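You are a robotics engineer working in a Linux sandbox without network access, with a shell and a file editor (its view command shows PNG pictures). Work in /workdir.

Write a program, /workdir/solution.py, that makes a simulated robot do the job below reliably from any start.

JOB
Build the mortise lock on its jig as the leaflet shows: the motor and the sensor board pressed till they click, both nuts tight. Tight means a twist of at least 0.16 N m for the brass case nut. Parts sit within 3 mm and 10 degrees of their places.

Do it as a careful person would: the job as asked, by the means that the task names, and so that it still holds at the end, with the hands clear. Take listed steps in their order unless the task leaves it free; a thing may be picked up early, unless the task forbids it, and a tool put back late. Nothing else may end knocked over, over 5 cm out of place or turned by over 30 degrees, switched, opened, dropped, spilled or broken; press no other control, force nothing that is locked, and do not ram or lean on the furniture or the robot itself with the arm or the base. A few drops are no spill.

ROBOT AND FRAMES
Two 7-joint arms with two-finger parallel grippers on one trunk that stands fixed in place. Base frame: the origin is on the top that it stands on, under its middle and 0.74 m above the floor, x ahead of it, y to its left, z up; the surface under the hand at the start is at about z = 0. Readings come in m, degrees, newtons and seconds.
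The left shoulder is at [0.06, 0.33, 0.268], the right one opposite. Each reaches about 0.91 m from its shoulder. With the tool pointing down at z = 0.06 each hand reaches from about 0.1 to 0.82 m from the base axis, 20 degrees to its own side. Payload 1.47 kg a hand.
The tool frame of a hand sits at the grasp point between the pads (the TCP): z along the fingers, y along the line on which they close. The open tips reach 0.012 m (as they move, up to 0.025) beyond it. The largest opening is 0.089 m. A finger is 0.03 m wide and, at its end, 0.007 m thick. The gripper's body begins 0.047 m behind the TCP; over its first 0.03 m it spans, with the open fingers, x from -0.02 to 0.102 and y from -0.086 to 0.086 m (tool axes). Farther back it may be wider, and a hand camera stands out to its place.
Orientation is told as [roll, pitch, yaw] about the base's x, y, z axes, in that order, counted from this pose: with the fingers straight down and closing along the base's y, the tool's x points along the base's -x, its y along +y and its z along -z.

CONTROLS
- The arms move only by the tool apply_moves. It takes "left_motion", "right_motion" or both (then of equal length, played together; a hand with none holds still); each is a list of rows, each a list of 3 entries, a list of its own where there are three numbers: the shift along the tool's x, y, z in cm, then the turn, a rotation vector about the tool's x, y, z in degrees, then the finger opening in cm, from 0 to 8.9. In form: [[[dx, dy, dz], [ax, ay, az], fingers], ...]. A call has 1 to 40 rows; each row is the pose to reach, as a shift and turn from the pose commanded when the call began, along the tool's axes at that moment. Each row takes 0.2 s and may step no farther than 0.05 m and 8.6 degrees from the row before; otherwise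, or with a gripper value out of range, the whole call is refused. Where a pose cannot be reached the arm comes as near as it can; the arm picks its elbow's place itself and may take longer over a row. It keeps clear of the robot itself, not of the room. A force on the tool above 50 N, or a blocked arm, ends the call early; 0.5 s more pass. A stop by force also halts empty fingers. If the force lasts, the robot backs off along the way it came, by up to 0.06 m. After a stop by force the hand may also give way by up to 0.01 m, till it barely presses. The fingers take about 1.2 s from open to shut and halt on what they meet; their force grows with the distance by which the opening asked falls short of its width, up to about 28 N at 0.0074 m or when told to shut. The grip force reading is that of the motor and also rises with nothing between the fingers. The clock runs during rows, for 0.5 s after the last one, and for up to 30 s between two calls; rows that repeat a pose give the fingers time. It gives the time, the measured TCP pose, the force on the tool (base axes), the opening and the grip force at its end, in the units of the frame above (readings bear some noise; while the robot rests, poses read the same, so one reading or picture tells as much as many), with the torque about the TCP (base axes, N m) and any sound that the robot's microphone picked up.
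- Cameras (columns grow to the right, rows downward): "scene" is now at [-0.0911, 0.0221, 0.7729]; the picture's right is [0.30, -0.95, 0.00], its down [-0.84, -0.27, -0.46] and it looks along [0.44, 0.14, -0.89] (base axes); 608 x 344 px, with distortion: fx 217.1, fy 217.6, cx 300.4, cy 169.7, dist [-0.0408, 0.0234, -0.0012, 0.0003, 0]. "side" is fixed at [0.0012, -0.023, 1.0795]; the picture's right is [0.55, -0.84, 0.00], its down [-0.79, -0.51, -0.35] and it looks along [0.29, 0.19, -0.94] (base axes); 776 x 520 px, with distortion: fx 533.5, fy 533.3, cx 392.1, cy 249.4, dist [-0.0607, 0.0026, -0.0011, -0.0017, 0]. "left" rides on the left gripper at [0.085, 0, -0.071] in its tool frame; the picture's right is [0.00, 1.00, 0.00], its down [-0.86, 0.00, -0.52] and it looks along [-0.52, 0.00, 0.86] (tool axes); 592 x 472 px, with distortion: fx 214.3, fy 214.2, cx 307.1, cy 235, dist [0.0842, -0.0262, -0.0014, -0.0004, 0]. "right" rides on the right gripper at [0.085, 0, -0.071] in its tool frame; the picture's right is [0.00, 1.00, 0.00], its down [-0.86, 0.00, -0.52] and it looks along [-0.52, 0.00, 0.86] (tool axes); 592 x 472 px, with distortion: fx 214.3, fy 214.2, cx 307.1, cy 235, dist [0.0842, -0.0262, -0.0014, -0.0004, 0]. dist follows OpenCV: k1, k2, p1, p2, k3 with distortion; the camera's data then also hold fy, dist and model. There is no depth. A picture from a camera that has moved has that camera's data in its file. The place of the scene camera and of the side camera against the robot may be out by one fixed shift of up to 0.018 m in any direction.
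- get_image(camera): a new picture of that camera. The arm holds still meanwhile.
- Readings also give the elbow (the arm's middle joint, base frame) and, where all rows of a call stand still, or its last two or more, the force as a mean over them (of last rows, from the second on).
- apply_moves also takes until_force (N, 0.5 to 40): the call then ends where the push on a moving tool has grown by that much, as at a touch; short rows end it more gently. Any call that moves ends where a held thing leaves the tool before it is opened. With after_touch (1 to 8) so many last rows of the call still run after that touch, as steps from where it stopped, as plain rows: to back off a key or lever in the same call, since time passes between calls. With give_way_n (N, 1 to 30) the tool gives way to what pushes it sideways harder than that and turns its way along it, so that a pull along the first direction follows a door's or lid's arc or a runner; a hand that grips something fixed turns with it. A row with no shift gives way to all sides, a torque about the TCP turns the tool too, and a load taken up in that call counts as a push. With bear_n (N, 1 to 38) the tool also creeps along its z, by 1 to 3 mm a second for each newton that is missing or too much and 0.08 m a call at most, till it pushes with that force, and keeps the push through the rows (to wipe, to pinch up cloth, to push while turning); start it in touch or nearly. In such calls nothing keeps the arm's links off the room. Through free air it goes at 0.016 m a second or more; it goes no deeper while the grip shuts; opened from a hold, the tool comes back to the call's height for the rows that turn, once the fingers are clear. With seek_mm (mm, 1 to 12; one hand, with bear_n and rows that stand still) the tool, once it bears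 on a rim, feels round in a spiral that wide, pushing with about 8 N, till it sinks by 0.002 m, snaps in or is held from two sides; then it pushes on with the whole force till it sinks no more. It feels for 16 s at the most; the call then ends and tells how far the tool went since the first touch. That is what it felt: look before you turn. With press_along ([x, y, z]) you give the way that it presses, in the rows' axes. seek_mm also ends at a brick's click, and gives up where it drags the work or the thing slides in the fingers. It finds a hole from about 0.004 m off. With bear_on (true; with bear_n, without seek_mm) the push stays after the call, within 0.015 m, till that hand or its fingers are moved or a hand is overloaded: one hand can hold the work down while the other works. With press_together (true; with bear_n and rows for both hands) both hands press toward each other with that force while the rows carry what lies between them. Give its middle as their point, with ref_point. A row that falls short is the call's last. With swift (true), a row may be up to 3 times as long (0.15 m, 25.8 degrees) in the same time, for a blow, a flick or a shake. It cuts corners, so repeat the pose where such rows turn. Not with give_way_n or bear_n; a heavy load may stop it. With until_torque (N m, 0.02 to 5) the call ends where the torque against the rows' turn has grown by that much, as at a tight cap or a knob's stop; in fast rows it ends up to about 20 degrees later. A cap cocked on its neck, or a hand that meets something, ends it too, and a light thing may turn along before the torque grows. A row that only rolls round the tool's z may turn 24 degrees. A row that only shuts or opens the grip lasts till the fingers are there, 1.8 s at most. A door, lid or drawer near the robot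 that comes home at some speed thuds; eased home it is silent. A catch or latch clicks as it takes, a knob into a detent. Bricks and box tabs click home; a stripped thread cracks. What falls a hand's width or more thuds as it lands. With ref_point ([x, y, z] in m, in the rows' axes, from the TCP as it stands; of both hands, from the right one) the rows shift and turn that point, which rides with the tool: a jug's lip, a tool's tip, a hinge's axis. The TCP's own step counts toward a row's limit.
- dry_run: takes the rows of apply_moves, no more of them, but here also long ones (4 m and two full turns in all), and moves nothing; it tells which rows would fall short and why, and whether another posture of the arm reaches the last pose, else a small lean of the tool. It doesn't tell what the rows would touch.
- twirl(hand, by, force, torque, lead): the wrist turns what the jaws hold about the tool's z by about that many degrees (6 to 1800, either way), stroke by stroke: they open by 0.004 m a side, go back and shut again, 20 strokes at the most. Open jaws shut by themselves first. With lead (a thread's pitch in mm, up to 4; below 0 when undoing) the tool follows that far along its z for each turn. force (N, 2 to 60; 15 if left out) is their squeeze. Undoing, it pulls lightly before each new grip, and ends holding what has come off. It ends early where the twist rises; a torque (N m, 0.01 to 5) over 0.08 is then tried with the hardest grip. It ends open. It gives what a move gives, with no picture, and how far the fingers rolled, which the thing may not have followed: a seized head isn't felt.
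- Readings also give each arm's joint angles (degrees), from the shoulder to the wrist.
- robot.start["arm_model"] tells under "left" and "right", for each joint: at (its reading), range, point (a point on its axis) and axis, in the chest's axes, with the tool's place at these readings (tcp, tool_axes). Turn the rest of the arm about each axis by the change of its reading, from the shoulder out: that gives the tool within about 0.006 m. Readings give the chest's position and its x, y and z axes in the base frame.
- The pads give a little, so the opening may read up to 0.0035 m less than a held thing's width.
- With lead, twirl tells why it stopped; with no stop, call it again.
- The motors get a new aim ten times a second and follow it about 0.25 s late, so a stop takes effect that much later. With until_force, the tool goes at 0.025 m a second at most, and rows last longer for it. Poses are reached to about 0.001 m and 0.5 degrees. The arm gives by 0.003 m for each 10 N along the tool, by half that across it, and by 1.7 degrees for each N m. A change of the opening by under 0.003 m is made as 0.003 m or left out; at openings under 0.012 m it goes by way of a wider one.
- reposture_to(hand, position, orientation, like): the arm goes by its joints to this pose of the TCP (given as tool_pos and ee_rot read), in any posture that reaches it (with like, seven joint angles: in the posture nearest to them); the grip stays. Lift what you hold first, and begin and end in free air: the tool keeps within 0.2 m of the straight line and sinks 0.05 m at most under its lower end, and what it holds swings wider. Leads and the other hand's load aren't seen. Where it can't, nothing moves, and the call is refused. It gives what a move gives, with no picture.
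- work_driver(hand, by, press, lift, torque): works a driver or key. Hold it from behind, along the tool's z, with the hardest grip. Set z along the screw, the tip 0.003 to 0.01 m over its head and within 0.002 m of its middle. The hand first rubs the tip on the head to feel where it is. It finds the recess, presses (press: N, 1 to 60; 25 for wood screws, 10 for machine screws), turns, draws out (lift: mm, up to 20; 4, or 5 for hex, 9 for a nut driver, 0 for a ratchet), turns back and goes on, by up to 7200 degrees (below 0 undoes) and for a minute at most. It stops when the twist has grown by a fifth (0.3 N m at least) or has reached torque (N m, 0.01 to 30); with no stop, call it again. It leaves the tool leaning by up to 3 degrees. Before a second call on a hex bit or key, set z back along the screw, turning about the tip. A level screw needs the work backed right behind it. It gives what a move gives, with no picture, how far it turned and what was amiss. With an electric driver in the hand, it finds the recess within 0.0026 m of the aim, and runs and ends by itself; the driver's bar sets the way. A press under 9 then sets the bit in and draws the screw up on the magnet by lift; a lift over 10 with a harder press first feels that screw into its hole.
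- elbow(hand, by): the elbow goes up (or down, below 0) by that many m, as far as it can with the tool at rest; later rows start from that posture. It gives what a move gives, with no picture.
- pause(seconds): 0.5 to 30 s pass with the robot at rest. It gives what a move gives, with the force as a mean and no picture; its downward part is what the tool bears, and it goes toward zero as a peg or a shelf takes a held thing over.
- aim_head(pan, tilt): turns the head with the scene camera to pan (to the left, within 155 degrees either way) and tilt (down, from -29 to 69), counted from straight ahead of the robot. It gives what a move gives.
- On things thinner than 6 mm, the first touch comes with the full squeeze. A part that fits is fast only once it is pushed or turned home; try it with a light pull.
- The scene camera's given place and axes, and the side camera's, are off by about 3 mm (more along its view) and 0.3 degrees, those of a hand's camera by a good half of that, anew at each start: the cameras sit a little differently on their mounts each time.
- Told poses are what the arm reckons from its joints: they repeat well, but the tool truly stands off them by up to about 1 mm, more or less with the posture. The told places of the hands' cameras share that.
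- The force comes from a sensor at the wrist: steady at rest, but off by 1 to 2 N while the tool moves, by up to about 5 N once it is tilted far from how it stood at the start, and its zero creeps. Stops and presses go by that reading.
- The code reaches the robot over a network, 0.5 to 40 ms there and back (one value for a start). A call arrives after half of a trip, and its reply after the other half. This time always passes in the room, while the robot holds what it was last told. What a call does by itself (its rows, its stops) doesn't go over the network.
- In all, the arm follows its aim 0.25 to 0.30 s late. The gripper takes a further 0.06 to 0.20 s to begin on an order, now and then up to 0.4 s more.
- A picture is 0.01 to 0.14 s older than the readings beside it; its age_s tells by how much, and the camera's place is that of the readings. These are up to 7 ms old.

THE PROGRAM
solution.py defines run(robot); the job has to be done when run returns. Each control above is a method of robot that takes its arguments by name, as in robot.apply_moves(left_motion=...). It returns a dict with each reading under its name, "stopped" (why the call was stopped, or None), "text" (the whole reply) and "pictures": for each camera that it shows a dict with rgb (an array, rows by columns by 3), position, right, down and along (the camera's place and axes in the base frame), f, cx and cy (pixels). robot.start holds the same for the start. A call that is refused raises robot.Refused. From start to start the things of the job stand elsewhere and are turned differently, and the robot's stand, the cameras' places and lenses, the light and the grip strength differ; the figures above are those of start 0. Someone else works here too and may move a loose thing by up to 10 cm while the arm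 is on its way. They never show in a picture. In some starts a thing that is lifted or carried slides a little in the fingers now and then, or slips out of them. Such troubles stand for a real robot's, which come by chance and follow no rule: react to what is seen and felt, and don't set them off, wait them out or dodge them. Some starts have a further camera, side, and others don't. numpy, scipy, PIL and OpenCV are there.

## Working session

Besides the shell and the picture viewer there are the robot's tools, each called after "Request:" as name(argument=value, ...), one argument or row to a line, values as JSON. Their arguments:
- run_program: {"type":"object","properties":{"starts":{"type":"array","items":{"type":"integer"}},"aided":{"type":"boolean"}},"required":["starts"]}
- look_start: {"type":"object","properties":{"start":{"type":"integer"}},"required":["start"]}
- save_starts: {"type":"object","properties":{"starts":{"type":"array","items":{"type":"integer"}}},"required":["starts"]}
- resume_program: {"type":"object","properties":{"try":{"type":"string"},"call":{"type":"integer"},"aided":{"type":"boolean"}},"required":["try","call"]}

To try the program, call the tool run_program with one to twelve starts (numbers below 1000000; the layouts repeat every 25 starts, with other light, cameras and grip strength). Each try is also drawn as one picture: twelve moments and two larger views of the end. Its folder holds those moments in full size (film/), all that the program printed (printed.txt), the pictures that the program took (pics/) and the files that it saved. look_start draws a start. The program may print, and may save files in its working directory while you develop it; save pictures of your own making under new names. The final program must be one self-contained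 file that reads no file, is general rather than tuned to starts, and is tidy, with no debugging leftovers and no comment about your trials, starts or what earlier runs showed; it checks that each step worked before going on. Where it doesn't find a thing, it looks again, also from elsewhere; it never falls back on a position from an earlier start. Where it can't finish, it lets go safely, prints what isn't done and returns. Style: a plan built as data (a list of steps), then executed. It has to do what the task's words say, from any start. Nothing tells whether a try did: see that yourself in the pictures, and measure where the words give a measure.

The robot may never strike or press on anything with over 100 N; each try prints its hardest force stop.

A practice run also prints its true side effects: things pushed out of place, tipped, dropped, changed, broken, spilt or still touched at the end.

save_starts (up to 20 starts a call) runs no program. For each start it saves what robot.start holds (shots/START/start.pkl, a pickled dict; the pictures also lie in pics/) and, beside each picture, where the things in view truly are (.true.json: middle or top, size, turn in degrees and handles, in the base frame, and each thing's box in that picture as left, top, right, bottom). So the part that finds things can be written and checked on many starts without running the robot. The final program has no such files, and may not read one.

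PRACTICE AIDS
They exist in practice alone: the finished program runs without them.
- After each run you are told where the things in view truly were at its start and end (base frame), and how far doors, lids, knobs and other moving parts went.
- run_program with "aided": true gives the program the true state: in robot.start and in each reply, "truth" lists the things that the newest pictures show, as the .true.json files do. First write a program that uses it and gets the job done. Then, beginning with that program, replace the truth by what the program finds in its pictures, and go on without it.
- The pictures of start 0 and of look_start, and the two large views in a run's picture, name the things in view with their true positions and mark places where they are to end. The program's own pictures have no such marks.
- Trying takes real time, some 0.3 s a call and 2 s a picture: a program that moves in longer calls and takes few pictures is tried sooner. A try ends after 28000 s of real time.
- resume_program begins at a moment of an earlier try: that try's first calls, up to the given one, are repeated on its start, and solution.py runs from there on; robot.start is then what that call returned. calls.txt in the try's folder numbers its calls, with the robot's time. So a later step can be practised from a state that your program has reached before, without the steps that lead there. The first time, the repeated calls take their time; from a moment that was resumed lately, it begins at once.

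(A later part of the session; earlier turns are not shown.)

```bash
cd /workdir && cat src/c_models.py src/d_find.py
```

```text
# ---------------------------------------------------------------- the things on the table

def block(x0, x1, y0, y1, z0, z1, colour='', **how):
    return Piece(box(x0, x1, y0, y1, z0, z1), colour, **how)


def drum(r, z0, z1, colour):
    return Piece(prism(disc(0, 0, r), z0, z1), colour)


def roller(r, y0, y1, z, colour):
    return Piece(np.array([[a, y, b] for y in (y0, y1) for a, b in disc(0, z, r, 16)]), colour, 'outline')


def pin(x, y, r, z0, z1):
    return Piece(np.r_[prism(disc(x, y, r, 12), z0, z1 - 1.2), level(disc(x, y, r - 1, 12), z1)], 'steel', 'outline')


def patch(outline, z, colour='', shade=0):
    return Piece(level(outline, z), colour, shade=shade, flat=True)


def hole(x, y, r, z, shade=-1):
    return patch(disc(x, y, r, 16), z, shade=shade)


def through(*mouths):
    """Holes with their other mouths, in the underside."""
    return [*mouths] + [patch(mouth.points[::-1, :2], 0, shade=mouth.shade) for mouth in mouths]


def rail(x0, x1, y0, y1, height=4.9):
    """A low wall with a ridge along its longer side."""
    dx, dy = (1, 0) if x1 - x0 < y1 - y0 else (0, 1)
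    ridge = level(rect(x0 + dx, x1 - dx, y0 + dy, y1 - dy), height)
    return Piece(np.r_[box(x0, x1, y0, y1, 0, height - 1.2), ridge], 'black', 'outline', -1)


def tumbler(colour, tab):
    return [block(-10.8, 10.8, -23.8, 23.8, 0, 3.8, colour), block(-15.1, -10.8, tab - 4.2, tab + 4.2, 0, 3.8, colour),
            *through(hole(0, -16, 3.7, 3.8, 0), hole(0, 12, 4.7, 3.8, 0))]


def gear(r, colour):
    return [drum(r, 0, 10.1, colour), drum(6.9, 10.1, 16, colour), *through(hole(0, 0, 2.9, 16))]


# The jig's frame: origin on the middle of the case's floor, y toward the faceplate.
FLOOR = 15.0
FACEPLATE, FACEPLATE_TOP = 48.8, 23.0
POSTS, POST_TOP = ((-36, 35), (29, -38)), 31.0
SOCKET = (120.5, -17.3)         # where the bar stands on the tray
RING, TUMBLER_PIN, SMALL_PIN, LARGE_PIN = (-36, -1), (4, -21), (62, 14), (46, -11)

JIG = (
    [Piece(prism(rounded(-134.6, 134.6, -68.5, 70.7, 6), -FLOOR, -3.4), 'orange'),
     block(-99.8, 99.8, -48.7, FACEPLATE, -3.4, 0, 'grey', edges='top'),
     block(-119.4, 119.4, FACEPLATE, 51.5, -3.4, FACEPLATE_TOP, 'steel', edges='top'),
     patch(rect(-40.2, 40.2, -66.3, -54.1), -3.2, 'white', 1),
     Piece(np.r_[prism(disc(*RING, 15.5), 0, 3.5), level(disc(*RING, 14.5), 4.7)], 'black', 'outline', -1),
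     rail(-79.5, -60.5, -44.5, -41.6, 8.5), rail(34, 58, 29.5, 32.5), rail(70, 88, -42.4, -39.5),
     pin(-54, 6.8, 2.5, 0, 14.4), pin(*TUMBLER_PIN, 3, 0, 19.2)]
    + [pin(x, y, 2.5, 0, 18.3) for x, y in (SMALL_PIN, LARGE_PIN)]
    + [pin(x, y, 2.9, 0, POST_TOP) for x, y in POSTS]
    + [rail(x - 1.46, x + 1.46, y0, y1) for x, y0, y1 in (
        (-84, 30, FACEPLATE), (-56, 30, FACEPLATE), (-78, -41.6, 4.9), (-62, -41.6, 4.9),
        (-15, 28, FACEPLATE), (23, 28, FACEPLATE), (29.1, 33.1, FACEPLATE), (62.9, 33.1, FACEPLATE),
        (67.1, -34.9, -9.1), (90.9, -34.9, -9.1))]
    + [block(x - 8, x + 8, y0, y1, -3.4, 14.4, 'white') for x in (-111.9, 111.9) for y0, y1 in ((36.9, 48.7), (53, 61.8))]
    + [Piece(np.array([[a, 48.7, 0.3], [b, 48.7, 0.3], [b, 48.7, 15.5], [a, 48.7, 15.5]]), shade=-1, flat=True)
       for a, b in ((-82.5, -57.5), (-13.5, 21.5))])

SHAPES = {name: Shape(pieces) for name, pieces in {
    'jig': JIG,
    'spring': [roller(5.4, -12.7, 12.7, 5.5, 'red')],
    'latch bolt': [Piece(np.r_[box(-12, 12, 10.9, 31.1, 0, 2), level(rect(-12, 12, 10.9, 19), 14)], 'brass'),
                   block(-5.9, 5.9, -31.1, 10.9, 0, 9.2, 'brass'), block(-5.9, 5.9, -31.1, -23.9, 9.2, 16.6, 'brass')],
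    'dead bolt': [block(-16.9, 16.9, 22.4, 44, 0, 13.4, 'steel'), block(-12.9, 12.9, -44, 22.4, 0, 3.6, 'steel'),
                  pin(0, 2.9, 2.9, 3.6, 17.3),
                  *through(patch(np.r_[disc(0, -25.2, 3.4, 16)[:9], disc(0, -35.8, 3.4, 16)[np.r_[8:16, 0]]], 3.6))],
    'follower': [drum(12.15, 0, 18.8, 'bronze'), block(-39, -11.7, -3.6, 3.6, 11.2, 17.6, 'bronze'),
                 *through(patch(rect(-4.35, 4.35, -4.35, 4.35), 18.8, shade=-1))],
    'brass tumbler': tumbler('brass', 18.7),
    'blue tumbler': tumbler('blue', 6.6),
    'copper tumbler': tumbler('orange', -5.6),
    'sensor board': [block(-13.5, 13.5, -5, 5, 0, 1.9, 'green', edges='none'),
                     block(-14.9, 14.9, -7, 7, 1.9, 4.9, 'green', edges='outline'),
                     block(-7.1, 13, -4.9, 4.9, 4.9, 14.1, 'black'), block(-12.2, -7.1, -3, 3, 6.9, 13.6, 'red')],
    'motor': [Piece(np.r_[prism(rounded(-9.7, 9.7, -31.2, -9, 3), 0, 13), level(rounded(-9, 9, -29.8, -10.7, 2), 14.9)], 'steel'),
              block(-10, 10, -9, 7.1, 0, 14.7, 'white'), roller(2.5, 7.1, 31.6, 8.5, 'brass')],
    'black gear': gear(11.9, 'black'),
    'white gear': gear(17, 'white'),
    'sleeve': [drum(6.45, 0, 20, 'yellow'), *through(hole(0, 0, 3.5, 20))],
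    'cover': [block(-100, 100, -49, 48.3, 0, 18.5, 'grey'),
              Piece(np.r_[prism(rounded(-8.7, 16.8, -20.7, 18.8, 5), 18.5, 26.8),
                          level(rounded(-7.2, 15.3, -19.2, 17.3, 3.5), 28.3)], 'grey'),
              patch(rect(43, 89.2, 1.9, 24.2), 18.5, 'white', 1), hole(*RING, 7.5, 18.5, 0)]
             + [hole(x, y, 3.8, 18.5, 0) for x, y in POSTS],
    'nut': [drum(11.9, 3.5, 18, 'brass'), drum(7.8, 0, 3.5, 'brass'), *through(hole(0, 0, 3, 18))],
    'bar': [block(-4, 4, -4, 4, 0, 64, 'black')],
    'tray': [Piece(prism(rounded(-135.5, 135.5, -37.7, 37.7, 5), 0, 8), 'white', 'outline')],
    'socket': [block(-9.7, 9.7, -9.7, 9.7, 0, 24, 'white')],
    'pedestal': [block(-7, 7, -21, 21, 0, 16, 'white')],
    'leaflet': [Piece(np.array([[x, y, z] for x in (-210.5, 210.5)
                                for y, z in ((-98, 0), (-100.3, 4), (46, 258), (98, 0))], float), 'print')],
    'large carton': [block(-130, 130, -78, 78, 0, 106, 'card')],
    'small carton': [block(-80, 80, -60, 60, 0, 85, 'card')],
    'column': [drum(63.6, 0, 8, ''), drum(47.7, 8, 200, '')],
    'pole': [drum(52, 0, 700, '')],
}.items()}


# ---------------------------------------------------------------- finding things by colour and outline

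# Ranges of log(red / green), log(blue / green) and log brightness, all measured against the mat.
COLOURS = {
    'mat': (-0.2, 0.2, -0.08, 0.08, -1.2, 0.4),
    'black': (0.35, 0.7, 0.1, 0.4, -3.0, -0.65),
    'grey': (0.48, 0.62, 0.24, 0.38, -0.5, 0.4),
    'steel': (0.45, 0.65, 0.15, 0.36, -0.5, 1.2),
    'white': (0.53, 0.66, 0.17, 0.32, 0.42, 1.2),
    'print': (0.45, 1.1, -0.2, 0.36, -1.5, 1.2),
    'brass': (0.6, 0.92, -1.2, -0.1, -0.8, 1.2),
    'yellow': (0.58, 0.82, -1.0, -0.3, -0.3, 1.2),
    'bronze': (0.8, 1.05, -0.35, -0.08, -1.1, 0.3),
    'orange': (0.95, 1.4, -0.65, -0.12, -0.4, 0.8),
    'card': (0.75, 1.25, -0.8, -0.15, -0.8, 0.9),
    'red': (1.15, 2.6, -0.12, 0.25, -0.9, 0.6),
    'blue': (-0.2, 0.25, 0.65, 1.2, -0.8, 0.6),
    'green': (-1.5, -0.4, -0.55, -0.15, -1.3, 0.1),
}


def colour_image(view, colour):
    """How well each pixel fits a colour, from 0 to 1."""
    if not view.colours:
        rgb = view.rgb + 4
        green = (rgb[..., 0] < 0.74 * rgb[..., 1]) & (rgb[..., 2] < 0.92 * rgb[..., 1]) & (view.free > 0)
        mat = np.median(rgb[green], 0) if green.any() else np.array([65.0, 114.0, 86.0])
        logs = np.log(rgb / mat)
        view.colours['measures'] = np.array([logs[..., 0] - logs[..., 1], logs[..., 2] - logs[..., 1],
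                                             np.log((rgb / mat * [0.48, 1, 0.67]).max(2))], np.float16)
    if colour not in view.colours:
        measures, ranges = view.colours['measures'].astype(np.float32), np.reshape(COLOURS[colour], (3, 2))
        miss = sum(((m - np.clip(m, *r)) / soft) ** 2 for m, r, soft in zip(measures, ranges, (0.12, 0.1, 0.25)))
        view.colours[colour] = (255 * np.exp(-miss)).astype(np.uint8)
    return view.colours[colour] / np.float32(255)


def same_hue(view, area):
    """How well each pixel's hue agrees with the commonest one in an area, from 0 to 1."""
    miss = 0.0
    for ratio in view.colours['measures'][:2]:
        ratio = cv2.GaussianBlur(ratio.astype(np.float32), (0, 0), 1)
        counts, bounds = np.histogram(ratio[area], np.arange(-1.5, 2, 0.005))
        miss += ((ratio - bounds[ndimage.gaussian_filter1d(1.0 * counts, 2).argmax()]) / 0.045) ** 4
    return np.exp(-miss)


def cover_up(view, mask, pieces, placement, grow=0):
    """Clears the pixels of a mask that some pieces cover."""
    for piece in pieces:
        points = apply(inv(view.pose) @ placement, piece.points)
        if (points[:, 2] < 10).any():
            a, b = points[points[:, 2] >= 10, None], points[None, points[:, 2] < 10]
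            points = np.r_[a[:, 0], (a + (b - a) * (a[..., 2:] - 10) / (a[..., 2:] - b[..., 2:])).reshape(-1, 3)]
        if len(points):
            outline = cv2.convexHull(np.round(view.project(points)).astype(np.int32))
            cv2.fillConvexPoly(mask, outline, 0)
            if grow:
                cv2.polylines(mask, [outline], True, 0, 2 * grow)


class Chart:
    """What some pictures show on a level plane, cell by cell."""
    CELL = 2.0

    def __init__(self, views, z):
        eyes = np.array([v.pose[:3, 3] for v in views])
        reach = np.maximum(1.5 * eyes[:, 2:], 200)
        self.z, self.corner = z, (eyes[:, :2] - reach).min(0)
        self.size = np.ceil(((eyes[:, :2] + reach).max(0) - self.corner) / self.CELL).astype(int) + 1
        self.weight, self.sheets, self.layers = np.zeros(self.size, np.float32), [], {}
        for view, eye, r in zip(views, eyes, reach):
            window = tuple(slice(a, b) for a, b in zip(self.cells(eye[:2] - r), self.cells(eye[:2] + r)))
            xy = self.corner + self.CELL * np.moveaxis(np.mgrid[window], 0, -1)
            points = np.dstack([xy, np.full(xy.shape[:2], z)])
            uv = view.pixels(points).astype(np.float32)
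            distance = norm(points - eye, axis=2)
            weight = view.look_up(view.free, uv) * ((eye[2] - z) / distance) ** 4 * (250 / distance) ** 2
            self.weight[window] += weight
            self.sheets.append((view, window, uv, weight.astype(np.float32)))

    def cells(self, xy):
        return np.clip(np.round((xy - self.corner) / self.CELL).astype(int), 0, self.size - 1)

    def table(self):
        """The cells within the outline of the mat."""
        mat = ndimage.binary_opening(self.layer('mat', True) > 0.6, iterations=3)
        inside = np.zeros(self.size, np.uint8)
        if mat.any():
            cv2.fillConvexPoly(inside, cv2.convexHull(np.argwhere(mat)[:, ::-1].astype(np.int32)), 1)
        return inside > 0

    def spots(self):
        """Points all over the mat, each with the radius of bare mat around it."""
        mat = ndimage.binary_closing(self.layer('mat', True) > 0.5, iterations=2)
        radius, table = self.CELL * ndimage.distance_transform_edt(mat)[::10, ::10], self.table[::10, ::10]
        return level(self.corner + 10 * self.CELL * np.argwhere(table), radius[table])

    def taken(self, things):
        """The cells that known things fill."""
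        cells = np.zeros(self.size, np.uint8)
        for thing in things:
            for piece in thing.shape.solids:
                points = apply(thing.pose, piece.points)
                if points[:, 2].max() > self.z - 4:
                    outline = np.round((points[:, :2] - self.corner) / self.CELL).astype(np.int32)
                    cv2.fillConvexPoly(cells, cv2.convexHull(outline[:, ::-1].copy()), 1)
        return cells > 0

    def layer(self, colour, any_view=False):
        """A colour's fit in each cell: the mean of the pictures, or the best of them."""
        if (colour, any_view) not in self.layers:
            layer = np.zeros(self.size, np.float32)
            for view, window, uv, weight in self.sheets:
                seen = view.look_up(colour_image(view, colour), uv)
                if any_view:
                    layer[window] = np.maximum(layer[window], seen * (weight > 0))
                else:
                    layer[window] += seen * weight / (self.weight[window] + 1e-9)
            self.layers[colour, any_view] = layer
        return self.layers[colour, any_view]


@functools.cache
def stencil(shape):
    """Sample points on a shape's top, by colour, and on a ring around it."""
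    size = (shape.high - shape.low)[:2]
    step, band = max(1.0, np.sqrt(size.prod()) / 30), 1.5 + size.max() / 80
    axes = [np.arange(a - 3 * band, b + 3 * band, step) for a, b in zip(shape.low[:2], shape.high[:2])]
    grid = level(np.stack(np.meshgrid(*axes), -1).reshape(-1, 2), 0.0)
    outside, colours = np.full(len(grid), np.inf), np.full(len(grid), '', object)
    for piece in sorted((p for p in shape.pieces if p.colour or p.flat), key=lambda p: p.points[:, 2].max()):
        if np.ptp(piece.points[:, :2], axis=0).min() > 0:
            sides = ConvexHull(piece.points[:, :2]).equations
            gap = (grid[:, :2] @ sides[:, :2].T + sides[:, 2]).max(1)
            outside = np.minimum(outside, gap)
            colours[gap < 0] = np.where(gap[gap < 0] < -0.6 * band, piece.colour, '')
            grid[gap < 0, 2] = piece.points[:, 2].max() - max(np.ptp(piece.points[:, 2]) - 20, 0) / 2
    groups = {c: grid[colours == c] for c in sorted(set(colours) - {'', 'green'})}
    shuffle = np.random.default_rng(0).permutation
    ring = grid[(outside > band) & (outside < 3 * band)]
    return {c: shuffle(g)[:120 // len(groups)] for c, g in groups.items()}, shuffle(ring)[:160]


def colour_match(views, shape, placement):
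    """How well a shape's top shows its colours at this pose, from 0 to 1."""
    shares = []
    for colour, points in stencil(shape)[0].items():
        fit, count = 0.0, 0
        for view in views:
            uv = view.pixels(apply(placement, points))[None]
            seen = view.look_up(view.free, uv) > 0
            fit += view.look_up(colour_image(view, colour), uv)[seen].sum()
            count += seen.sum()
        shares.append((fit + 0.5) / (count + 2))
    return float(np.exp(np.mean(np.log(shares))))


def tint(views, shape, placement):
    """How well the faces that look up show their colours, however the shape lies, from 0 to 1."""
    points, normals, colours = shape.facets
    up, shares = normals @ placement[2, :3] > 0.5, []
    for colour in set(colours[up]) - {'green'}:
        uvs = [view.pixels(apply(placement, points[up & (colours == colour)]))[None] for view in views]
        shares.append(np.mean([v.look_up(colour_image(v, colour), uv) for v, uv in zip(views, uvs)]) + 0.02)
    return float(np.exp(np.mean(np.log(shares)))) if shares else 0.3


def clearest(views, shape, placement, count):
    """The pictures that show a thing best."""
    points = apply(placement, shape.points)

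    def worth(view):
        ray = points.mean(0) - view.pose[:3, 3]
        return view.look_up(view.free, view.pixels(points)[None]).mean() * ray[2] ** 2 / norm(ray) ** 4

    return sorted((v for v in views if worth(v) > 0), key=worth, reverse=True)[:count]


@dataclass(eq=False)
class Thing:
    """Something on the table, and how to search for it."""
    name: str
    period: float = 360.0       # the turn after which it looks the same; 0 if it is round
    levels: tuple = (10,)       # heights over its foot at which it shows its colours
    foot: float = 0.0           # the height at which it rests
    ground: tuple = ('mat',)    # the colours around it; none for any but its own
    stand: str = ''             # what it stands on or in at first
    tall: bool = False          # furniture: it hides things, and faces the robot
    roll: float = 360.0         # the turn about its y axis after which it looks the same
    pose: np.ndarray = None
    last: np.ndarray = None     # its pose before it was lost

    def lose(self):
        if self.pose is not None:
            self.pose, self.last = None, self.pose

    @property
    def shape(self):
        return SHAPES[self.name]

    @property
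    def large(self):
        return (self.shape.high - self.shape.low).max() > 150

    def twins(self):
        """The turns that leave it looking the same."""
        return np.array([pose(yaw=yaw) @ about(self.shape.middle, [0, 0, 0, 0, roll, 0])
                         for yaw in np.arange(0, 360, self.period or 7.5) for roll in np.arange(0, 360, self.roll)])

    def righted(self, placement):
        """The most upright of the poses that look the same."""
        poses = placement @ self.twins
        return poses[(poses[:, 2, 2] - 0.1 * np.abs(poses[:, 2, 0])).argmax()]

    def rest_tilts(self):
        return np.array([tilt_of(self.righted(rest)) for rest in self.shape.rests])

    def lay(self, placement):
        """Takes a pose as its own; one that is about upright is taken as just that."""
        self.pose = self.righted(placement)
        if tilt_of(self.pose) < 7:
            x, y, z = apply(self.pose, self.shape.middle) - apply(pose(yaw=yaw_of(self.pose)), self.shape.middle)
            self.foot = z if z > 2.5 else 0.0
            self.pose = pose(x, y, self.foot, yaw_of(self.pose))

    def alike(self, one, other, distance, angle):
        """Tells whether two of its poses look the same, to within a distance and an angle."""
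        turns = np.einsum('ij,nij->n', one[:3, :3], (other @ self.twins)[:, :3, :3])
        return (norm(apply(one, self.shape.middle) - apply(other, self.shape.middle)) < distance
                and turns.max() > 1 + 2 * np.cos(np.radians(angle)))

    @property
    def stands(self):
        return self.pose is not None and tilt_of(self.pose) < 0.01 and abs(self.pose[2, 3] - self.foot) < 3

    def clearance(self, points):
        return self.shape.clearance(apply(inv(self.pose), points), inv(self.pose)[:3, 2])


class Search:
    """Looks for things in one set of pictures."""

    def __init__(self, views):
        self.views, self.charts = views, {}

    def find(self, thing, others, hints=()):
        """The best fit of a thing that keeps clear of the others; hints are poses worth trying."""
        self.charts = {z: self.charts.get(z) or Chart(self.views, z) for z in np.add(thing.levels, thing.foot)}
        charts, shape, best = list(self.charts.values()), thing.shape, Fit()
        prior, reach = ([10, 10, 0, 0, 0, 4], 12) if thing.large else ([4, 4, 0, 0, 0, 8 if thing.period else 0], 6)
        candidates = self._candidates(charts, thing, charts[0].taken(others))
        top = max((score for score, _ in candidates), default=0.0)
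        for score, guess in [(max(top, 0.5), upright(hint)) for hint in hints] + candidates:
            guess[2, 3] = thing.foot
            views = clearest(self.views, shape, guess, 6 if thing.large else 3)
            if not views:
                continue
            fit = fit_pose(shape, views, guess, prior, reach)
            fit = fit_pose(shape, views, fit.pose, prior, reach / 2 + 1)
            middle = apply(fit.pose, [[*shape.middle[:2], shape.high[2] / 2]])
            colour = colour_match(views, shape, fit.pose) if not thing.tall else 1.0
            trace('candidate', thing.name, score, fit.match, colour, untwist(fit.pose))
            fit.worth = score * colour * fit.match ** 2
            if fit.worth > best.worth and min(other.clearance(middle)[0] for other in others) > 0:
                best = fit
        return best if best.worth > (0.01 if thing.large else 0.035) else Fit()

    @staticmethod
    def _candidates(charts, thing, taken):
        """The places and turns at which a thing's stencil best fits the charts."""
        (groups, ring), chart = stencil(thing.shape), charts[0]
        unknown = taken | (chart.weight == 0)
        inside = {c: np.min([np.where(k.weight > 0, k.layer(c), chart.layer(c)) * (1 - 0.8 * k.layer('mat', True))
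                             for k in charts], 0) for c in groups}
        key = min(groups, key=lambda c: inside[c].sum())
        around = np.max([chart.layer(g, True) for g in thing.ground], 0) if thing.ground else 1 - inside[key]
        anchor = groups[key][norm(groups[key] - groups[key].mean(0), axis=1).argmin(), :2]
        radius = norm(thing.shape.points[:, :2] - anchor, axis=1).max()
        stride, margin = int(1 + radius / 45), int((radius + 40) / chart.CELL)
        free = chart.table & ~taken
        likely = ndimage.maximum_filter((inside[key] > 0.25) & free, int(radius / 2) if thing.large else 1) & free
        seeds = np.argwhere(likely[::stride, ::stride]) * stride
        if not len(seeds):
            return []

        def evidence(fit, doubt, blind):
            fit = np.pad(np.where(unknown, blind, fit), margin, constant_values=blind)
            return np.log(doubt + (1 - doubt) * fit).astype(np.float32).ravel()

        tests = [(points, evidence(inside[c], 0.08, 0.3) / len(groups)) for c, points in groups.items()]
        tests.append((ring, evidence(around, 0.15, 0.6)))
        pitch = np.array([chart.size[1] + 2 * margin, 1])
        start, xy, period = (seeds + margin) @ pitch, chart.corner + chart.CELL * seeds, max(thing.period, 1)
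        yaws = np.arange(-120, -59, 3) if thing.tall else np.arange(0, period, 15 if radius < 20 else 10 if radius < 60 else 5)
        scores, found = np.ones((len(yaws), len(seeds))), []
        for row, yaw in zip(scores, yaws):
            for points, layer in tests:
                steps = np.round((points[:, :2] - anchor) @ pose(yaw=yaw)[:2, :2].T / chart.CELL).astype(int)
                row *= np.exp(layer[start[:, None] + steps @ pitch].mean(1))
        while len(found) < 6 and scores.max() > max([0.1] + [0.55 * score for score, _ in found]):
            i, j = np.unravel_index(scores.argmax(), scores.shape)
            found.append((scores[i, j], pose(*xy[j], 0, yaws[i]) @ pose(*-anchor)))
            alike = np.abs(wrap(yaws - yaws[i], period)) < 40
            scores[np.ix_(alike, norm(xy - xy[j], axis=1) < max(10, radius / 2))] = 0
        return found


class Traces:
    """What some pictures show of a part that may lie anywhere and any way up."""

    def __init__(self, views, part, others):
        self.views, self.part, self.others, self.random = views, part, others, np.random.default_rng(0)
        points, normals, colours = part.shape.facets
        chosen = self.random.permutation(np.flatnonzero(colours != 'green'))[:150]
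        self.samples, self.normals = points[chosen], normals[chosen]
        self.odds = [self._odds(view, set(colours[chosen])) for view in views]

    def _odds(self, view, colours):
        """Log odds, pixel by pixel, that a picture shows the part and not what is known to be there."""
        clear = {}
        for thing in self.others:
            for piece in thing.shape.pieces:
                if piece.colour and not thing.tall:
                    cover_up(view, clear.setdefault(piece.colour, view.free.copy()), [piece], thing.pose, 1)
        usual = {colour: colour_image(view, colour) * (1 - mask) for colour, mask in clear.items()}
        if 'grey' in usual:
            usual['grey'] *= same_hue(view, usual['grey'] * view.free > 0.5)
        usual = np.max([colour_image(view, 'mat'), *usual.values()], 0)
        own = np.max([colour_image(view, colour) for colour in colours], 0)
        return cv2.blur(np.log((0.3 + 0.7 * own) / (0.15 + 0.85 * usual)) * view.free, (3, 3))

    def odds_at(self, points, normals=None):
        """The mean odds, over the pictures, of a table of points; with normals, each counts by the area it shows."""
        total, weights = np.zeros(points.shape[:-1]), 0.5
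        for view, odds in zip(self.views, self.odds):
            uv, rays = view.pixels(points), view.pose[:3, 3] - points
            distance = norm(rays, axis=-1)
            shown = 1 if normals is None else 4 * np.maximum((rays * normals).sum(-1), 0) / distance
            weight = view.look_up(view.free, uv) * (250 / distance) ** 2
            total, weights = total + weight * shown * view.look_up(odds, uv), weights + weight
        return total / weights

    def clearance(self, points):
        return np.min([thing.clearance(points) for thing in self.others if not thing.tall], 0)

    def places(self, spots, count):
        """The likeliest places around some spots on the table."""
        x, y = (np.arange(a - 30, b + 30, 4.0) for a, b in zip(spots.min(0), spots.max(0)))
        grid = np.stack(np.meshgrid(x, y, np.arange(4.0, 56, 6), indexing='ij'), -1)
        inside = KDTree(spots).query(grid[:, :, 0, :2])[0] < 30
        odds = self.odds_at(grid.reshape(len(x), -1, 3)).reshape(grid.shape[:3]) * inside[..., None]
        size = np.sort(self.part.shape.high - self.part.shape.low)[1]
        gaps = self.clearance(grid[odds > 0])
        odds[odds > 0] *= (gaps > -3) & (np.minimum(gaps, grid[odds > 0, 2]) < 12 + size / 2)
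        odds, places = ndimage.gaussian_filter(odds, (size / 16, size / 16, 0.5)), []
        while len(places) < count and odds.max() > 0.15:
            places.append(grid[np.unravel_index(odds.argmax(), odds.shape)])
            odds[norm(grid[:, :, 0, :2] - places[-1][:2], axis=2) < 12 + size] = 0
        return places

    def score(self, poses):
        """How well each of many poses covers the part's traces, and keeps above the table."""
        turns = poses[:, :3, :3].transpose(0, 2, 1)
        points = self.samples @ turns + poses[:, None, :3, 3]
        return self.odds_at(points, self.normals @ turns).mean(1) + 0.2 * np.minimum(points[..., 2].min(1) + 1, 0)

    def _stir(self, poses, sizes):
        """Poses shifted and turned at random."""
        moved, middles = poses.copy(), poses[:, :3, :3] @ self.part.shape.middle
        steps = self.random.normal(0, sizes, (len(poses), 6))
        spins = Rotation.from_rotvec(steps[:, 3:], degrees=True)
        moved[:, :3, :3] = spins.as_matrix() @ poses[:, :3, :3]
        moved[:, :3, 3] += middles - spins.apply(middles) + steps[:, :3]
        return moved

    def _guesses(self, place, rests, freedom):
        """Unlike poses that cover the traces around a place, starting from rests on the table."""
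        freedom = np.array(freedom)
        poses = self._stir(rests[self.random.integers(len(rests), size=200)], freedom * [0, 0, 0, 25, 25, 0])
        poses = self._stir(poses, [0, 0, 0, 0, 0, 1000])
        spots = self.samples[self.random.integers(len(self.samples), size=len(poses))]
        poses[:, :3, 3] += (place - np.einsum('nij,nj->ni', poses[:, :3, :3], spots) - poses[:, :3, 3]) * freedom[:3]
        scores = self.score(poses)
        for size in np.geomspace(6, 0.6, 45):
            moved = self._stir(poses, size * freedom * [1, 1, 1, 2.5, 2.5, 2.5])
            gains = self.score(moved) - scores
            poses[gains > 0], scores = moved[gains > 0], scores + np.maximum(gains, 0)
            best = np.argsort(-scores)[:int(len(poses) * 0.98)]
            poses, scores = poses[best], scores[best]
        guesses = []
        for T in poses:
            if len(guesses) < 6 and not any(self.part.alike(T, G, 6, 25) for G in guesses):
                guesses.append(T)
        return guesses

    def _support(self, placement):
        """How likely the part is to stay in a pose: it must touch something, and alone it lies low and steady."""
        shape, points = self.part.shape, apply(placement, self.part.shape.facets[0])
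        gaps, low = self.clearance(points), points[:, 2].min()
        steady = (shape.rests[:, 2, :3] @ placement[2, :3]).max() > np.cos(np.radians(10))
        alone = np.exp(-(low / 4) ** 2) * (1 if steady else 0.5)
        propped = 0.9 * np.exp(-(max(gaps.min(), 0) / 4) ** 2 - (min(low, 0) / 4) ** 2)
        lowest = (shape.rests[:, 2] @ [*shape.centre, 1]).min() / (apply(placement, shape.centre)[2] - low)
        return max(alone, propped) * (gaps > -2.5).mean() ** 3 * lowest ** 0.15

    def _settle(self, guess, freedom=(1,) * 6):
        """The fit of the part's edges near a guess, with its worth."""
        shape, fit = self.part.shape, Fit(pose=guess)
        for reach in (6, 4):
            fit = fit_pose(shape, self.views, fit.pose, np.maximum(freedom, 0.2) * reach / [2, 2, 2, 0.6, 0.6, 0.6], reach)
        scale = np.mean([v.focal[0] / norm(apply(fit.pose, shape.middle) - v.pose[:3, 3]) for v in self.views])
        shown = fit.length / (scale * len(self.views) * 2 * (shape.high - shape.low).sum())
        score, colour = self.score(fit.pose[None])[0], tint(self.views, shape, fit.pose)
        fit.worth = (max(fit.match - 0.15, 0) * self._support(fit.pose)
                     * np.sqrt(shown * np.sqrt(colour) * np.clip(0.5 + 0.4 * score, 0, None)))
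        trace('guess', self.part, fit, score, colour, shown, self._support(fit.pose))
        return fit

    def locate(self, spots, hints=()):
        """The best fit of the part around some spots; hints are poses worth trying. Large parts stay right way up."""
        shape = self.part.shape
        rests, fits = shape.rests, [self._settle(hint) for hint in hints]
        for place in self.places(spots, 3):
            for some, freedom in ((rests[:1], (1, 1, 0, 0, 0, 1)), (rests[1:], (1, 1, 0, 0, 0, 1)),
                                  (rests[:1], (1, 1, 1, 0, 0, 1)), (rests[:1], (1,) * 6), (rests, (1,) * 6)):
                fits += [self._settle(guess, freedom) for guess in self._guesses(place, some, freedom)]
        for fit in sorted(fits, key=lambda fit: -fit.worth)[:3]:
            flips = [fit.pose @ about(np.r_[shape.middle[:2], shape.centre[2]], turn) for turn in 180 * np.eye(6)[3:]]
            fits += map(self._settle, [*flips, *self._stir(np.array([fit.pose] * 5), [1.5, 1.5, 1.5, 9, 9, 9])])
        fits = [fit for fit in fits if not self.part.large or tilt_of(fit.pose) < 60]
        return max(fits, key=lambda fit: fit.worth, default=Fit())
```

```bash
cd /workdir && cat src/e_arm.py src/f_plan.py
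```

```text
# ---------------------------------------------------------------- the hands and their moves

DOWN = np.diag([-1.0, 1.0, -1.0, 1.0])
SHUT, WIDEST = 2.5, 88.0
COLUMNS = {'right': np.array([60.0, -330.0]), 'left': np.array([60.0, 330.0])}


def hand_pose(x, y, z, yaw, lean=(0.0, 0.0)):
    """A tool pose with the fingers down; at yaw 0 they close along y and the camera is toward -x."""
    return twist([x, y, z, *lean, 0.0]) @ pose(yaw=yaw) @ DOWN


def split(tool):
    """The position, yaw and lean that make up a tool pose."""
    up = -tool[:3, 2]
    axis = np.array([-up[1], up[0]])
    lean = axis / max(norm(axis), 1e-9) * np.degrees(np.arctan2(norm(axis), up[2]))
    return tool[:3, 3].copy(), yaw_of(twist([0, 0, 0, *-lean, 0]) @ tool @ DOWN), lean


def raised(tool, rise):
    """The tool drawn back along its fingers until it stands that much higher."""
    return tool @ pose(z=rise / tool[2, 2])


def aloft(tool, height):
    """The tool drawn back a little and then lifted, until it stands at least that high."""
    back = raised(tool, np.clip(height - tool[2, 3], 0, -50 * tool[2, 2]))
    return pose(z=max(height - back[2, 3], 0)) @ back


def tip_reach(opening):
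    """How far the fingertips reach beyond the TCP."""
    return np.sqrt(55.0 ** 2 - (opening / 2 - 9) ** 2) - 30


def skin(corners, step, margin):
    """Points on the faces of a convex solid, each with the margin that it needs."""
    return level(thinned(np.r_[corners, surface(corners, step)[:, :3]], step), margin)


@functools.cache
def skin_of(shape):
    """Points on the faces of the box around a shape."""
    return skin(box(*np.c_[shape.low, shape.high].ravel()), 6, 0)[:, :3]


# The hand's solids in the tool's axes, with a spacing and a margin; a finger's are counted from its tip's inner edge.
FINGER = ((box(-15.2, 15.2, 0, 7, -12, 0), 2.6, 0), (box(-15.2, 15.2, 0, 7, -40, -12), 5, 0),
          (box(-8, 8, 7, 14.1, -40, -7), 3.5, 0),
          (np.r_[box(-15, 15, 0, 17, -70, -38), box(-8, 8, 30, 53, -75, -61)], 6, 1))
PALM = ((np.r_[level(rounded(-21, 30, -44, 44, 15), -47), level(rounded(-25, 33, -54, 54, 15), -57),
               level(rounded(-28, 34, -54, 54, 16), -80), level(rounded(-38, 38, -45, 45, 35), -150)], 10, 2),
        (box(-58, -30, -17, 17, -119, -81), 10, 2), (prism(disc(0, 0, 48, 12), -300, -150), 20, 5),
        (slab([(85, -97), (72, -78), (94, -66), (107, -86)], 12.5), 8, 2),
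        (slab([(37, -126), (37, -114), (80, -81), (85, -91)], 5), 10, 2))
FINGER_SKIN, PALM_SKIN = (np.concatenate([skin(*solid) for solid in solids]) for solids in (FINGER, PALM))
FINGER_PIECES = [Piece(corners) for corners, _, _ in FINGER]
# Points on the hand, and how far the robot keeps each from the columns' axes.
GUARDS = np.array([[0, 30, -30, 121], [0, -30, -30, 121], [0, 30, -60, 128], [0, -30, -60, 128],
                   [0, 0, -250, 177], [85, 0, -90, 98]], float)


def finger_poses(opening):
    return [pose(yaw=side) @ pose(0, opening / 2, tip_reach(opening)) for side in (0, 180)]


def hand_skin(opening):
    fingers = [level(apply(T, FINGER_SKIN[:, :3]), FINGER_SKIN[:, 3]) for T in finger_poses(opening)]
    return np.concatenate(fingers + [PALM_SKIN])


class Setback(Exception):
    """Something didn't go as planned; the step can be tried anew."""


class NoWay(Setback):
    """A hand can't get to a pose, and hasn't set out for it."""


class Arm:
    """One arm with its gripper and camera."""

    def __init__(self, robot, side):
        self.robot, self.side, self.base = robot, side, COLUMNS[side]
        self.mount = np.eye(4)          # the camera's measured pose against its told one
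        self.calibrated = False
        self.held = self.hold = None    # the part in the fingers and its pose in the tool's frame
        self.width = 0.0                # the part's width between the pads
        self.heard = ''
        self.read(robot.start)
        self.aim, self.gap = self.tool, WIDEST

    def read(self, reply):
        turn = np.eye(4)
        turn[:3, :3] = Rotation.from_euler('xyz', reply[f'{self.side}_ee_rot'], degrees=True).as_matrix()
        self.tool = pose(*1000 * np.array(reply[f'{self.side}_tool_pos'])) @ turn @ DOWN
        self.opening = 1000 * reply[f'{self.side}_opening']
        self.force = np.array(reply[f'{self.side}_ft_force'])
        self.roll = reply[f'{self.side}_joint angles'][6] * np.sign(self.base[1])
        self.reply = reply
        self.heard += reply.get('heard') or ''
        return reply

    def polar(self, point):
        """A point's distance and bearing from the arm's column."""
        offset = point[:2] - self.base
        return norm(offset), np.degrees(np.arctan2(offset[1], offset[0]))

    def wrist(self, tool):
        """A pose's yaw against its bearing; the wrist can't turn through 0."""
        return (split(tool)[1] - self.polar(tool[:3, 3])[1]) % 360

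    def strain(self, tool):
        """A cost for how hard a pose is to reach."""
        distance, wrist = self.polar(tool[:3, 3])[0], self.wrist(tool)
        end, guards = min(wrist, 360 - wrist), apply(tool, GUARDS[:, :3])[:, :2]
        spare = (cdist(list(COLUMNS.values()), guards) - GUARDS[:, 3]).min()
        if distance > 800 or end < 8 or spare < -6:
            return np.inf
        return (distance / 400 + max(45 - end, 0) / 15 + max(260 - distance, 0) * max(100 - end, 0) / 2000
                + max(12 - spare, 0) / 5 + max(self.polar(apply(tool, [0, 0, -400]))[0] - 700, 0) / 25)

    @property
    def span(self):
        return self.width if self.held else self.gap

    def at(self, distance, bearing):
        return self.base + distance * np.array([np.cos(np.radians(bearing)), np.sin(np.radians(bearing))])

    def route(self, start, goal, step=40.0, turn=8.0):
        """Poses from start to goal: round the column if the way is long, and within the wrist's range."""
        (p, yaw0, lean0), (q, yaw1, lean1) = split(start), split(goal)
        (r0, a0), (r1, a1) = self.polar(p), self.polar(q)
        about = 180 + (self.roll if start is self.aim else 0)
        yaw0, yaw1 = a0 + about + wrap(yaw0 - a0 - about), a1 + (yaw1 - a1) % 360
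        curved = norm(q - p) > 120
        length = norm([r1 - r0, max(r0, r1) * np.radians(a1 - a0), q[2] - p[2]]) if curved else norm(q - p)
        count = int(np.ceil(max(length / step, np.hypot(yaw1 - yaw0, norm(lean1 - lean0)) / turn, 1)))
        poses = []
        for t in np.arange(1, count + 1) / count:
            point = p + (q - p) * t
            if curved:
                point[:2] = self.at(r0 + (r1 - r0) * t, a0 + (a1 - a0) * t)
            poses.append(hand_pose(*point, yaw0 + (yaw1 - yaw0) * t, lean0 + (lean1 - lean0) * t))
        return poses

    def course(self, stops, step=40.0, turn=8.0):
        return [T for a, b in zip([self.aim] + stops, stops) for T in self.route(a, b, step, turn)]

    def rows(self, poses):
        moves = [untwist(inv(self.aim) @ T) for T in poses]
        for before, move in zip(moves, moves[1:]):
            if norm(move[3:] - before[3:]) > 180:
                move[3:] *= 1 - 360 / norm(move[3:])
        return {f'{self.side}_motion': [[(m[:3] / 10).tolist(), m[3:].tolist(), self.gap / 10] for m in moves]}

    def reaches(self, stops):
        poses = self.course(stops, 100, 30)
        answer = self.robot.dry_run(**self.rows(poses[::-1][::len(poses) // 41 + 1][::-1]))['text']
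        trace('dry', self.side, answer)
        return 'short' not in answer

    def play(self, poses, **guard):
        """Runs through the poses and tells whether a guard ended the move."""
        for first in range(0, len(poses), 40):
            batch = poses[first:first + 40]
            stopped = self.read(self.robot.apply_moves(**self.rows(batch), **guard))['stopped']
            miss = untwist(inv(batch[-1]) @ self.tool)
            off = norm(miss[:3]) > 5 or norm(miss[3:]) > 3
            if guard and stopped:
                self.aim = min(self.course(batch, 0.25), key=lambda T: norm((T - self.tool)[:3, 3]))
            else:
                self.aim = self.tool if stopped or off else batch[-1] @ twist(0.3 * miss)
            trace('play', self, len(batch), guard, stopped, miss)
            if self.held and not max(self.width - 4, SHUT) < self.opening < self.width + 4:
                raise Setback(f'the {self.held.name} slipped in the fingers')
            if guard and stopped:
                return True
            if stopped or (off and not guard):
                raise Setback(f'the {self.side} arm did not get through: {stopped}')
        return False

    def go(self, *stops, step=40.0):
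        poses = self.course(list(stops), step)
        self.play(poses + poses[-1:])

    def feel(self, *stops, step=1.5, force=4.0):
        """Creeps along the stops and tells whether something was touched on the way."""
        return self.play(self.course(list(stops), step), until_force=force)

    def push(self, depth):
        """Aims deeper into what the hand touches, so that the arm's spring presses on it, and eases any side load."""
        goal = pose(*self.force[:2] / 8, -depth) @ self.aim
        poses = self.course([goal], 1.5)
        stopped = self.read(self.robot.apply_moves(**self.rows(poses + poses[-1:])))['stopped']
        self.aim = self.tool if stopped else goal
        trace('play', self, len(poses), 'push', stopped, untwist(inv(goal) @ self.tool))

    def set_gap(self, gap):
        gap = min(gap, WIDEST)
        if gap != self.gap:
            self.gap = gap
            self.read(self.robot.apply_moves(**self.rows([self.aim])))

    def twirl(self, by, **how):
        """Turns what is between the fingers, which end open; tells why that stopped, if it did."""
        stopped = self.read(self.robot.twirl(hand=self.side, by=by, **how))['stopped']
        self.aim, self.gap = self.tool, self.opening
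        return stopped

    def lift_elbow(self):
        self.read(self.robot.elbow(hand=self.side, by=0.3))

    def picture(self):
        view = View(self.robot.get_image(camera=self.side)['pictures'][self.side])
        view.arm, view.tool, view.pose = self, self.tool, view.told @ self.mount
        view.free[int(view.centre[1] + 0.73 * view.focal[1]):] = 0
        for finger in finger_poses(self.width if self.held else self.opening):
            cover_up(view, view.free, FINGER_PIECES, self.tool @ finger, 1 if self.calibrated else 5)
        trace('picture', view)
        return view


# ---------------------------------------------------------------- the plan

@dataclass
class Grip:
    """A family of ways to hold a part, in the part's frame; the first of each list is the best."""
    width: float
    tips: tuple                 # heights of the fingertips
    shifts: tuple = (0,)        # places along the fingers' width
    turns: tuple = (90,)        # 90 closes along the part's x, 0 along its y
    centre: tuple = (0, 0)
    squares: bool = True        # whether the pads turn the part square to themselves

    def tools(self):
        """Each tool pose with a cost for its rank."""
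        ranked = itertools.product(enumerate(self.tips), enumerate(self.shifts), enumerate(self.turns), (0, 180))
        for (i, tips), (j, shift), (k, turn), flip in ranked:
            place = pose(*self.centre, 0, turn) @ pose(shift, 0, tips + tip_reach(self.width), flip)
            yield 0.5 * i + 0.15 * j + 0.15 * k, place @ DOWN


def pinch(points, shift, tips):
    """Where pads of a given place and depth meet some points: cost, middle and width; None if they can't hold."""
    depth = np.minimum(tips - points[:, 2], 15.2 - np.abs(points[:, 0] - shift))
    if depth.max() < 2:
        return None
    sides = points[depth > -1, 1].min(), points[depth > -1, 1].max()
    spots, width = [(depth >= 2) & (np.abs(points[:, 1] - side) < 0.5) for side in sides], sides[1] - sides[0]
    if not (spots[0].any() and spots[1].any() and 6 < width < WIDEST - 12):
        return None
    if cdist(*(points[spot][:, ::2] for spot in spots)).min() > 1.5 + 0.1 * width:
        return None
    bite = min(depth[spot].max() for spot in spots)
    lever = norm(np.mean([points[spot, ::2].mean(0) for spot in spots], 0))
    return 0.3 * max(6 - bite, 0) + lever / 15 + width / 40, np.mean(sides), width


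def pinches(part):
    """Grips of any turn and lean on a part as it lies: cost, tool pose in the part's frame, and width."""
    shape, found = part.shape, []
    axes = [(pose(yaw=turn), 0.5 * bool(part.period and turn % 90)) for turn in range(0, 180, 15)]
    for (axis, skew), lean in itertools.product(axes + [(twist([0, 0, 0, 90, 0, 0]), 0)], range(0, 360, 15)):
        frame = pose(*shape.centre) @ axis @ twist([0, 0, 0, 0, lean, 0])
        ahead, aside, down, height = (part.pose @ frame)[2] * [1, 1, -1, 1]
        if down < 0.45 or abs(aside) > 0.55:
            continue
        points = apply(inv(frame), shape.facets[0])
        awkward = skew + np.degrees(np.arccos(min(down, 1))) / 25 + 3 * abs(aside)
        for shift in range(-40, 41, 5):
            top = points[np.abs(points[:, 0] - shift) < 13, 2].min(initial=99)
            table = (height + shift * ahead - 15.2 * abs(ahead) - 0.4) / down
            for tips in {min(top + bite, table) for bite in (3.4, 6.5, 13)}:
                if hold := pinch(points, shift, tips):
                    cost, middle, width = hold
                    tool = frame @ pose(shift, middle, tips - tip_reach(width))
                    found += [(cost + awkward, tool @ pose(yaw=flip), width) for flip in (0, 180)]
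    return found


def best_rest(part, tool, width):
    """The most upright rest that a hand with this grip can bring a part to: cost, rest, and pose for letting go."""
    shape, tips = part.shape, np.arange(-48, 49, 12)
    poses = shape.rests[:, None] @ np.array([tool @ twist([0, 0, 0, 0, tip, 0]) @ inv(tool) for tip in tips])
    poses[..., :3, 3] = -poses[..., :3, :3] @ shape.centre
    poses[..., 2, 3] = -(poses[..., 2, :3] @ shape.points.T).min(2)
    # A part that is let go tipped settles on its rest, as long as its centre sinks all the way there.
    heights, settles = poses[..., 2, :3] @ shape.centre + poses[..., 2, 3], np.tile(tips == 0, (len(poses), 1))
    for side in (1, -1):
        rising = np.logical_and.accumulate(np.diff(heights[:, 4::side]) > 0.05, axis=1)
        settles[:, 4 + side::side][:, :3] = rising[:, 1:]
    tools, hand = (poses @ tool)[..., 2, :], hand_skin(width + 5)
    leans = np.degrees(np.arccos(np.clip(-tools[..., 2], -1, 1)))
    fit, drops = settles & (leans < 66), np.full(leans.shape, np.inf)
    drops[fit] = np.maximum((2 * hand[:, 3] - tools[fit, :3] @ hand[:, :3].T).max(1) - tools[fit, 3], 0)
    costs = np.where(drops < 4, part.rest_tilts[:, None] / 10 + leans / 25 + drops / 2 + np.abs(tips) / 15, np.inf)
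    best = np.unravel_index(costs.argmin(), costs.shape)
    return costs[best], shape.rests[best[0]], pose(z=min(drops[best], 4)) @ poses[best]


@dataclass
class Step:
    """One part and its seat in the jig's frame."""
    part: str
    seat: tuple
    grip: Grip
    drop: float = 0.0           # how far over its seat it is let go, where the fingers can't follow
    shy: float = None           # down to this height it keeps a little off the faceplate
    finish: str = 'place'       # place, press or screw
    proud: float = 2.3          # how far over its seat it may come to rest before that


ROUND = (0, 3, -3, 6, -6)
HUB = Grip(13.8, (11,), ROUND, squares=False)
SLEEVE = Grip(12.9, (10, 13), ROUND, squares=False)
NUT = Grip(23.6, (12.5,), squares=False)
NUT_TORQUE = 0.24               # N m; half as much again as the job asks for

PLAN = [
    Step('spring', (-70, -28.3, 0), Grip(10.8, (2.2,), (4, 6)), drop=3.6),
    Step('latch bolt', (-70, 17.2, 0), Grip(24, (6,), (14, 12)), shy=15),
    Step('dead bolt', (4, 4.05, 0), Grip(33.8, (6,), (27.5, 25)), shy=19.2),
    Step('follower', (*RING, 0), Grip(24.4, (7, 12.5), (3, 0, 6), (0, 15, -15), squares=False)),
    Step('brass tumbler', (4, -5, 4), Grip(21.6, (-1.2,), (-14.5, -12)), drop=1.6),
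    Step('blue tumbler', (4, -5, 8), Grip(21.6, (-1.2,), (-14.5,)), drop=1.6),
    Step('copper tumbler', (4, -5, 12), Grip(25.9, (-1.2,), (-14,), centre=(-2.15, 0)), drop=1.6),
    Step('sensor board', (46, 40.5, 0), Grip(25.2, (7.8,), (-7.9,), centre=(0.3, 0)), shy=14, finish='press', proud=3),
    Step('motor', (79, -7.8, 0), Grip(20, (6.5,), (-12, -14, -10)), finish='press', proud=3),
    Step('black gear', (*SMALL_PIN, 0), HUB, proud=5),
    Step('white gear', (*LARGE_PIN, 0), HUB, proud=5),
    Step('sleeve', (*POSTS[0], 0), SLEEVE, proud=5),
    Step('sleeve', (*POSTS[1], 0), SLEEVE, proud=5),
    Step('cover', (0, 0, 4.3), Grip(25.5, (20.3,), (0, 3, -3), centre=(4, -1)), shy=18),
    Step('nut', (*POSTS[0], 22.8), NUT, finish='screw', proud=8.5),
    Step('nut', (*POSTS[1], 22.8), NUT, finish='screw', proud=8.5),
    Step('bar', (*RING, 0), Grip(8, (48,)), proud=10),
]


def inventory():
    """All that is searched for."""
    on_tray = ('white', 'mat')
    return ([Thing('jig', levels=(-5,), foot=FLOOR), Thing('tray', 180, (6,)), Thing('cover'),
             Thing('large carton', 180, (4, 102), ground=(), tall=True),
             Thing('small carton', 180, (4, 81), ground=(), tall=True),
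             Thing('leaflet', 360, (4,), tall=True)]
            + [Thing(f'{metal} tumbler', 360, (2,), 16, on_tray, 'pedestal') for metal in ('brass', 'blue', 'copper')]
            + [Thing('bar', 90, (42,), 8, on_tray, 'socket', roll=180), Thing('spring', 180, (6,), roll=7.5),
               Thing('latch bolt', 360, (6,)), Thing('dead bolt', 360, (6,)), Thing('follower', 360, (14,)),
               Thing('sensor board'), Thing('motor'), Thing('black gear', 0), Thing('white gear', 0),
               Thing('sleeve', 0, roll=180), Thing('sleeve', 0, roll=180), Thing('nut', 0), Thing('nut', 0)])


# Where each hand looks over the table from: distance and bearing from its column, and yaw against the bearing.
STATIONS = {
    'right': ((330, 65, 180), (440, 55, 270), (440, 27, 270), (440, 2, 270), (400, 0, 180), (240, 10, 180),
              (250, 48, 180)),
    'left': ((250, 70, 180), (430, 55, 180), (440, 33, 90), (490, 14, 30), (410, -38, 90), (440, -15, 180),
             (440, 11, 180), (240, 35, 180), (230, -5, 180), (240, -45, 180)),
}
LOOKOUT = 220.0
PARKED = {'left': hand_pose(200, 620, 300, -115), 'right': hand_pose(330, -400, 250, 165)}
```

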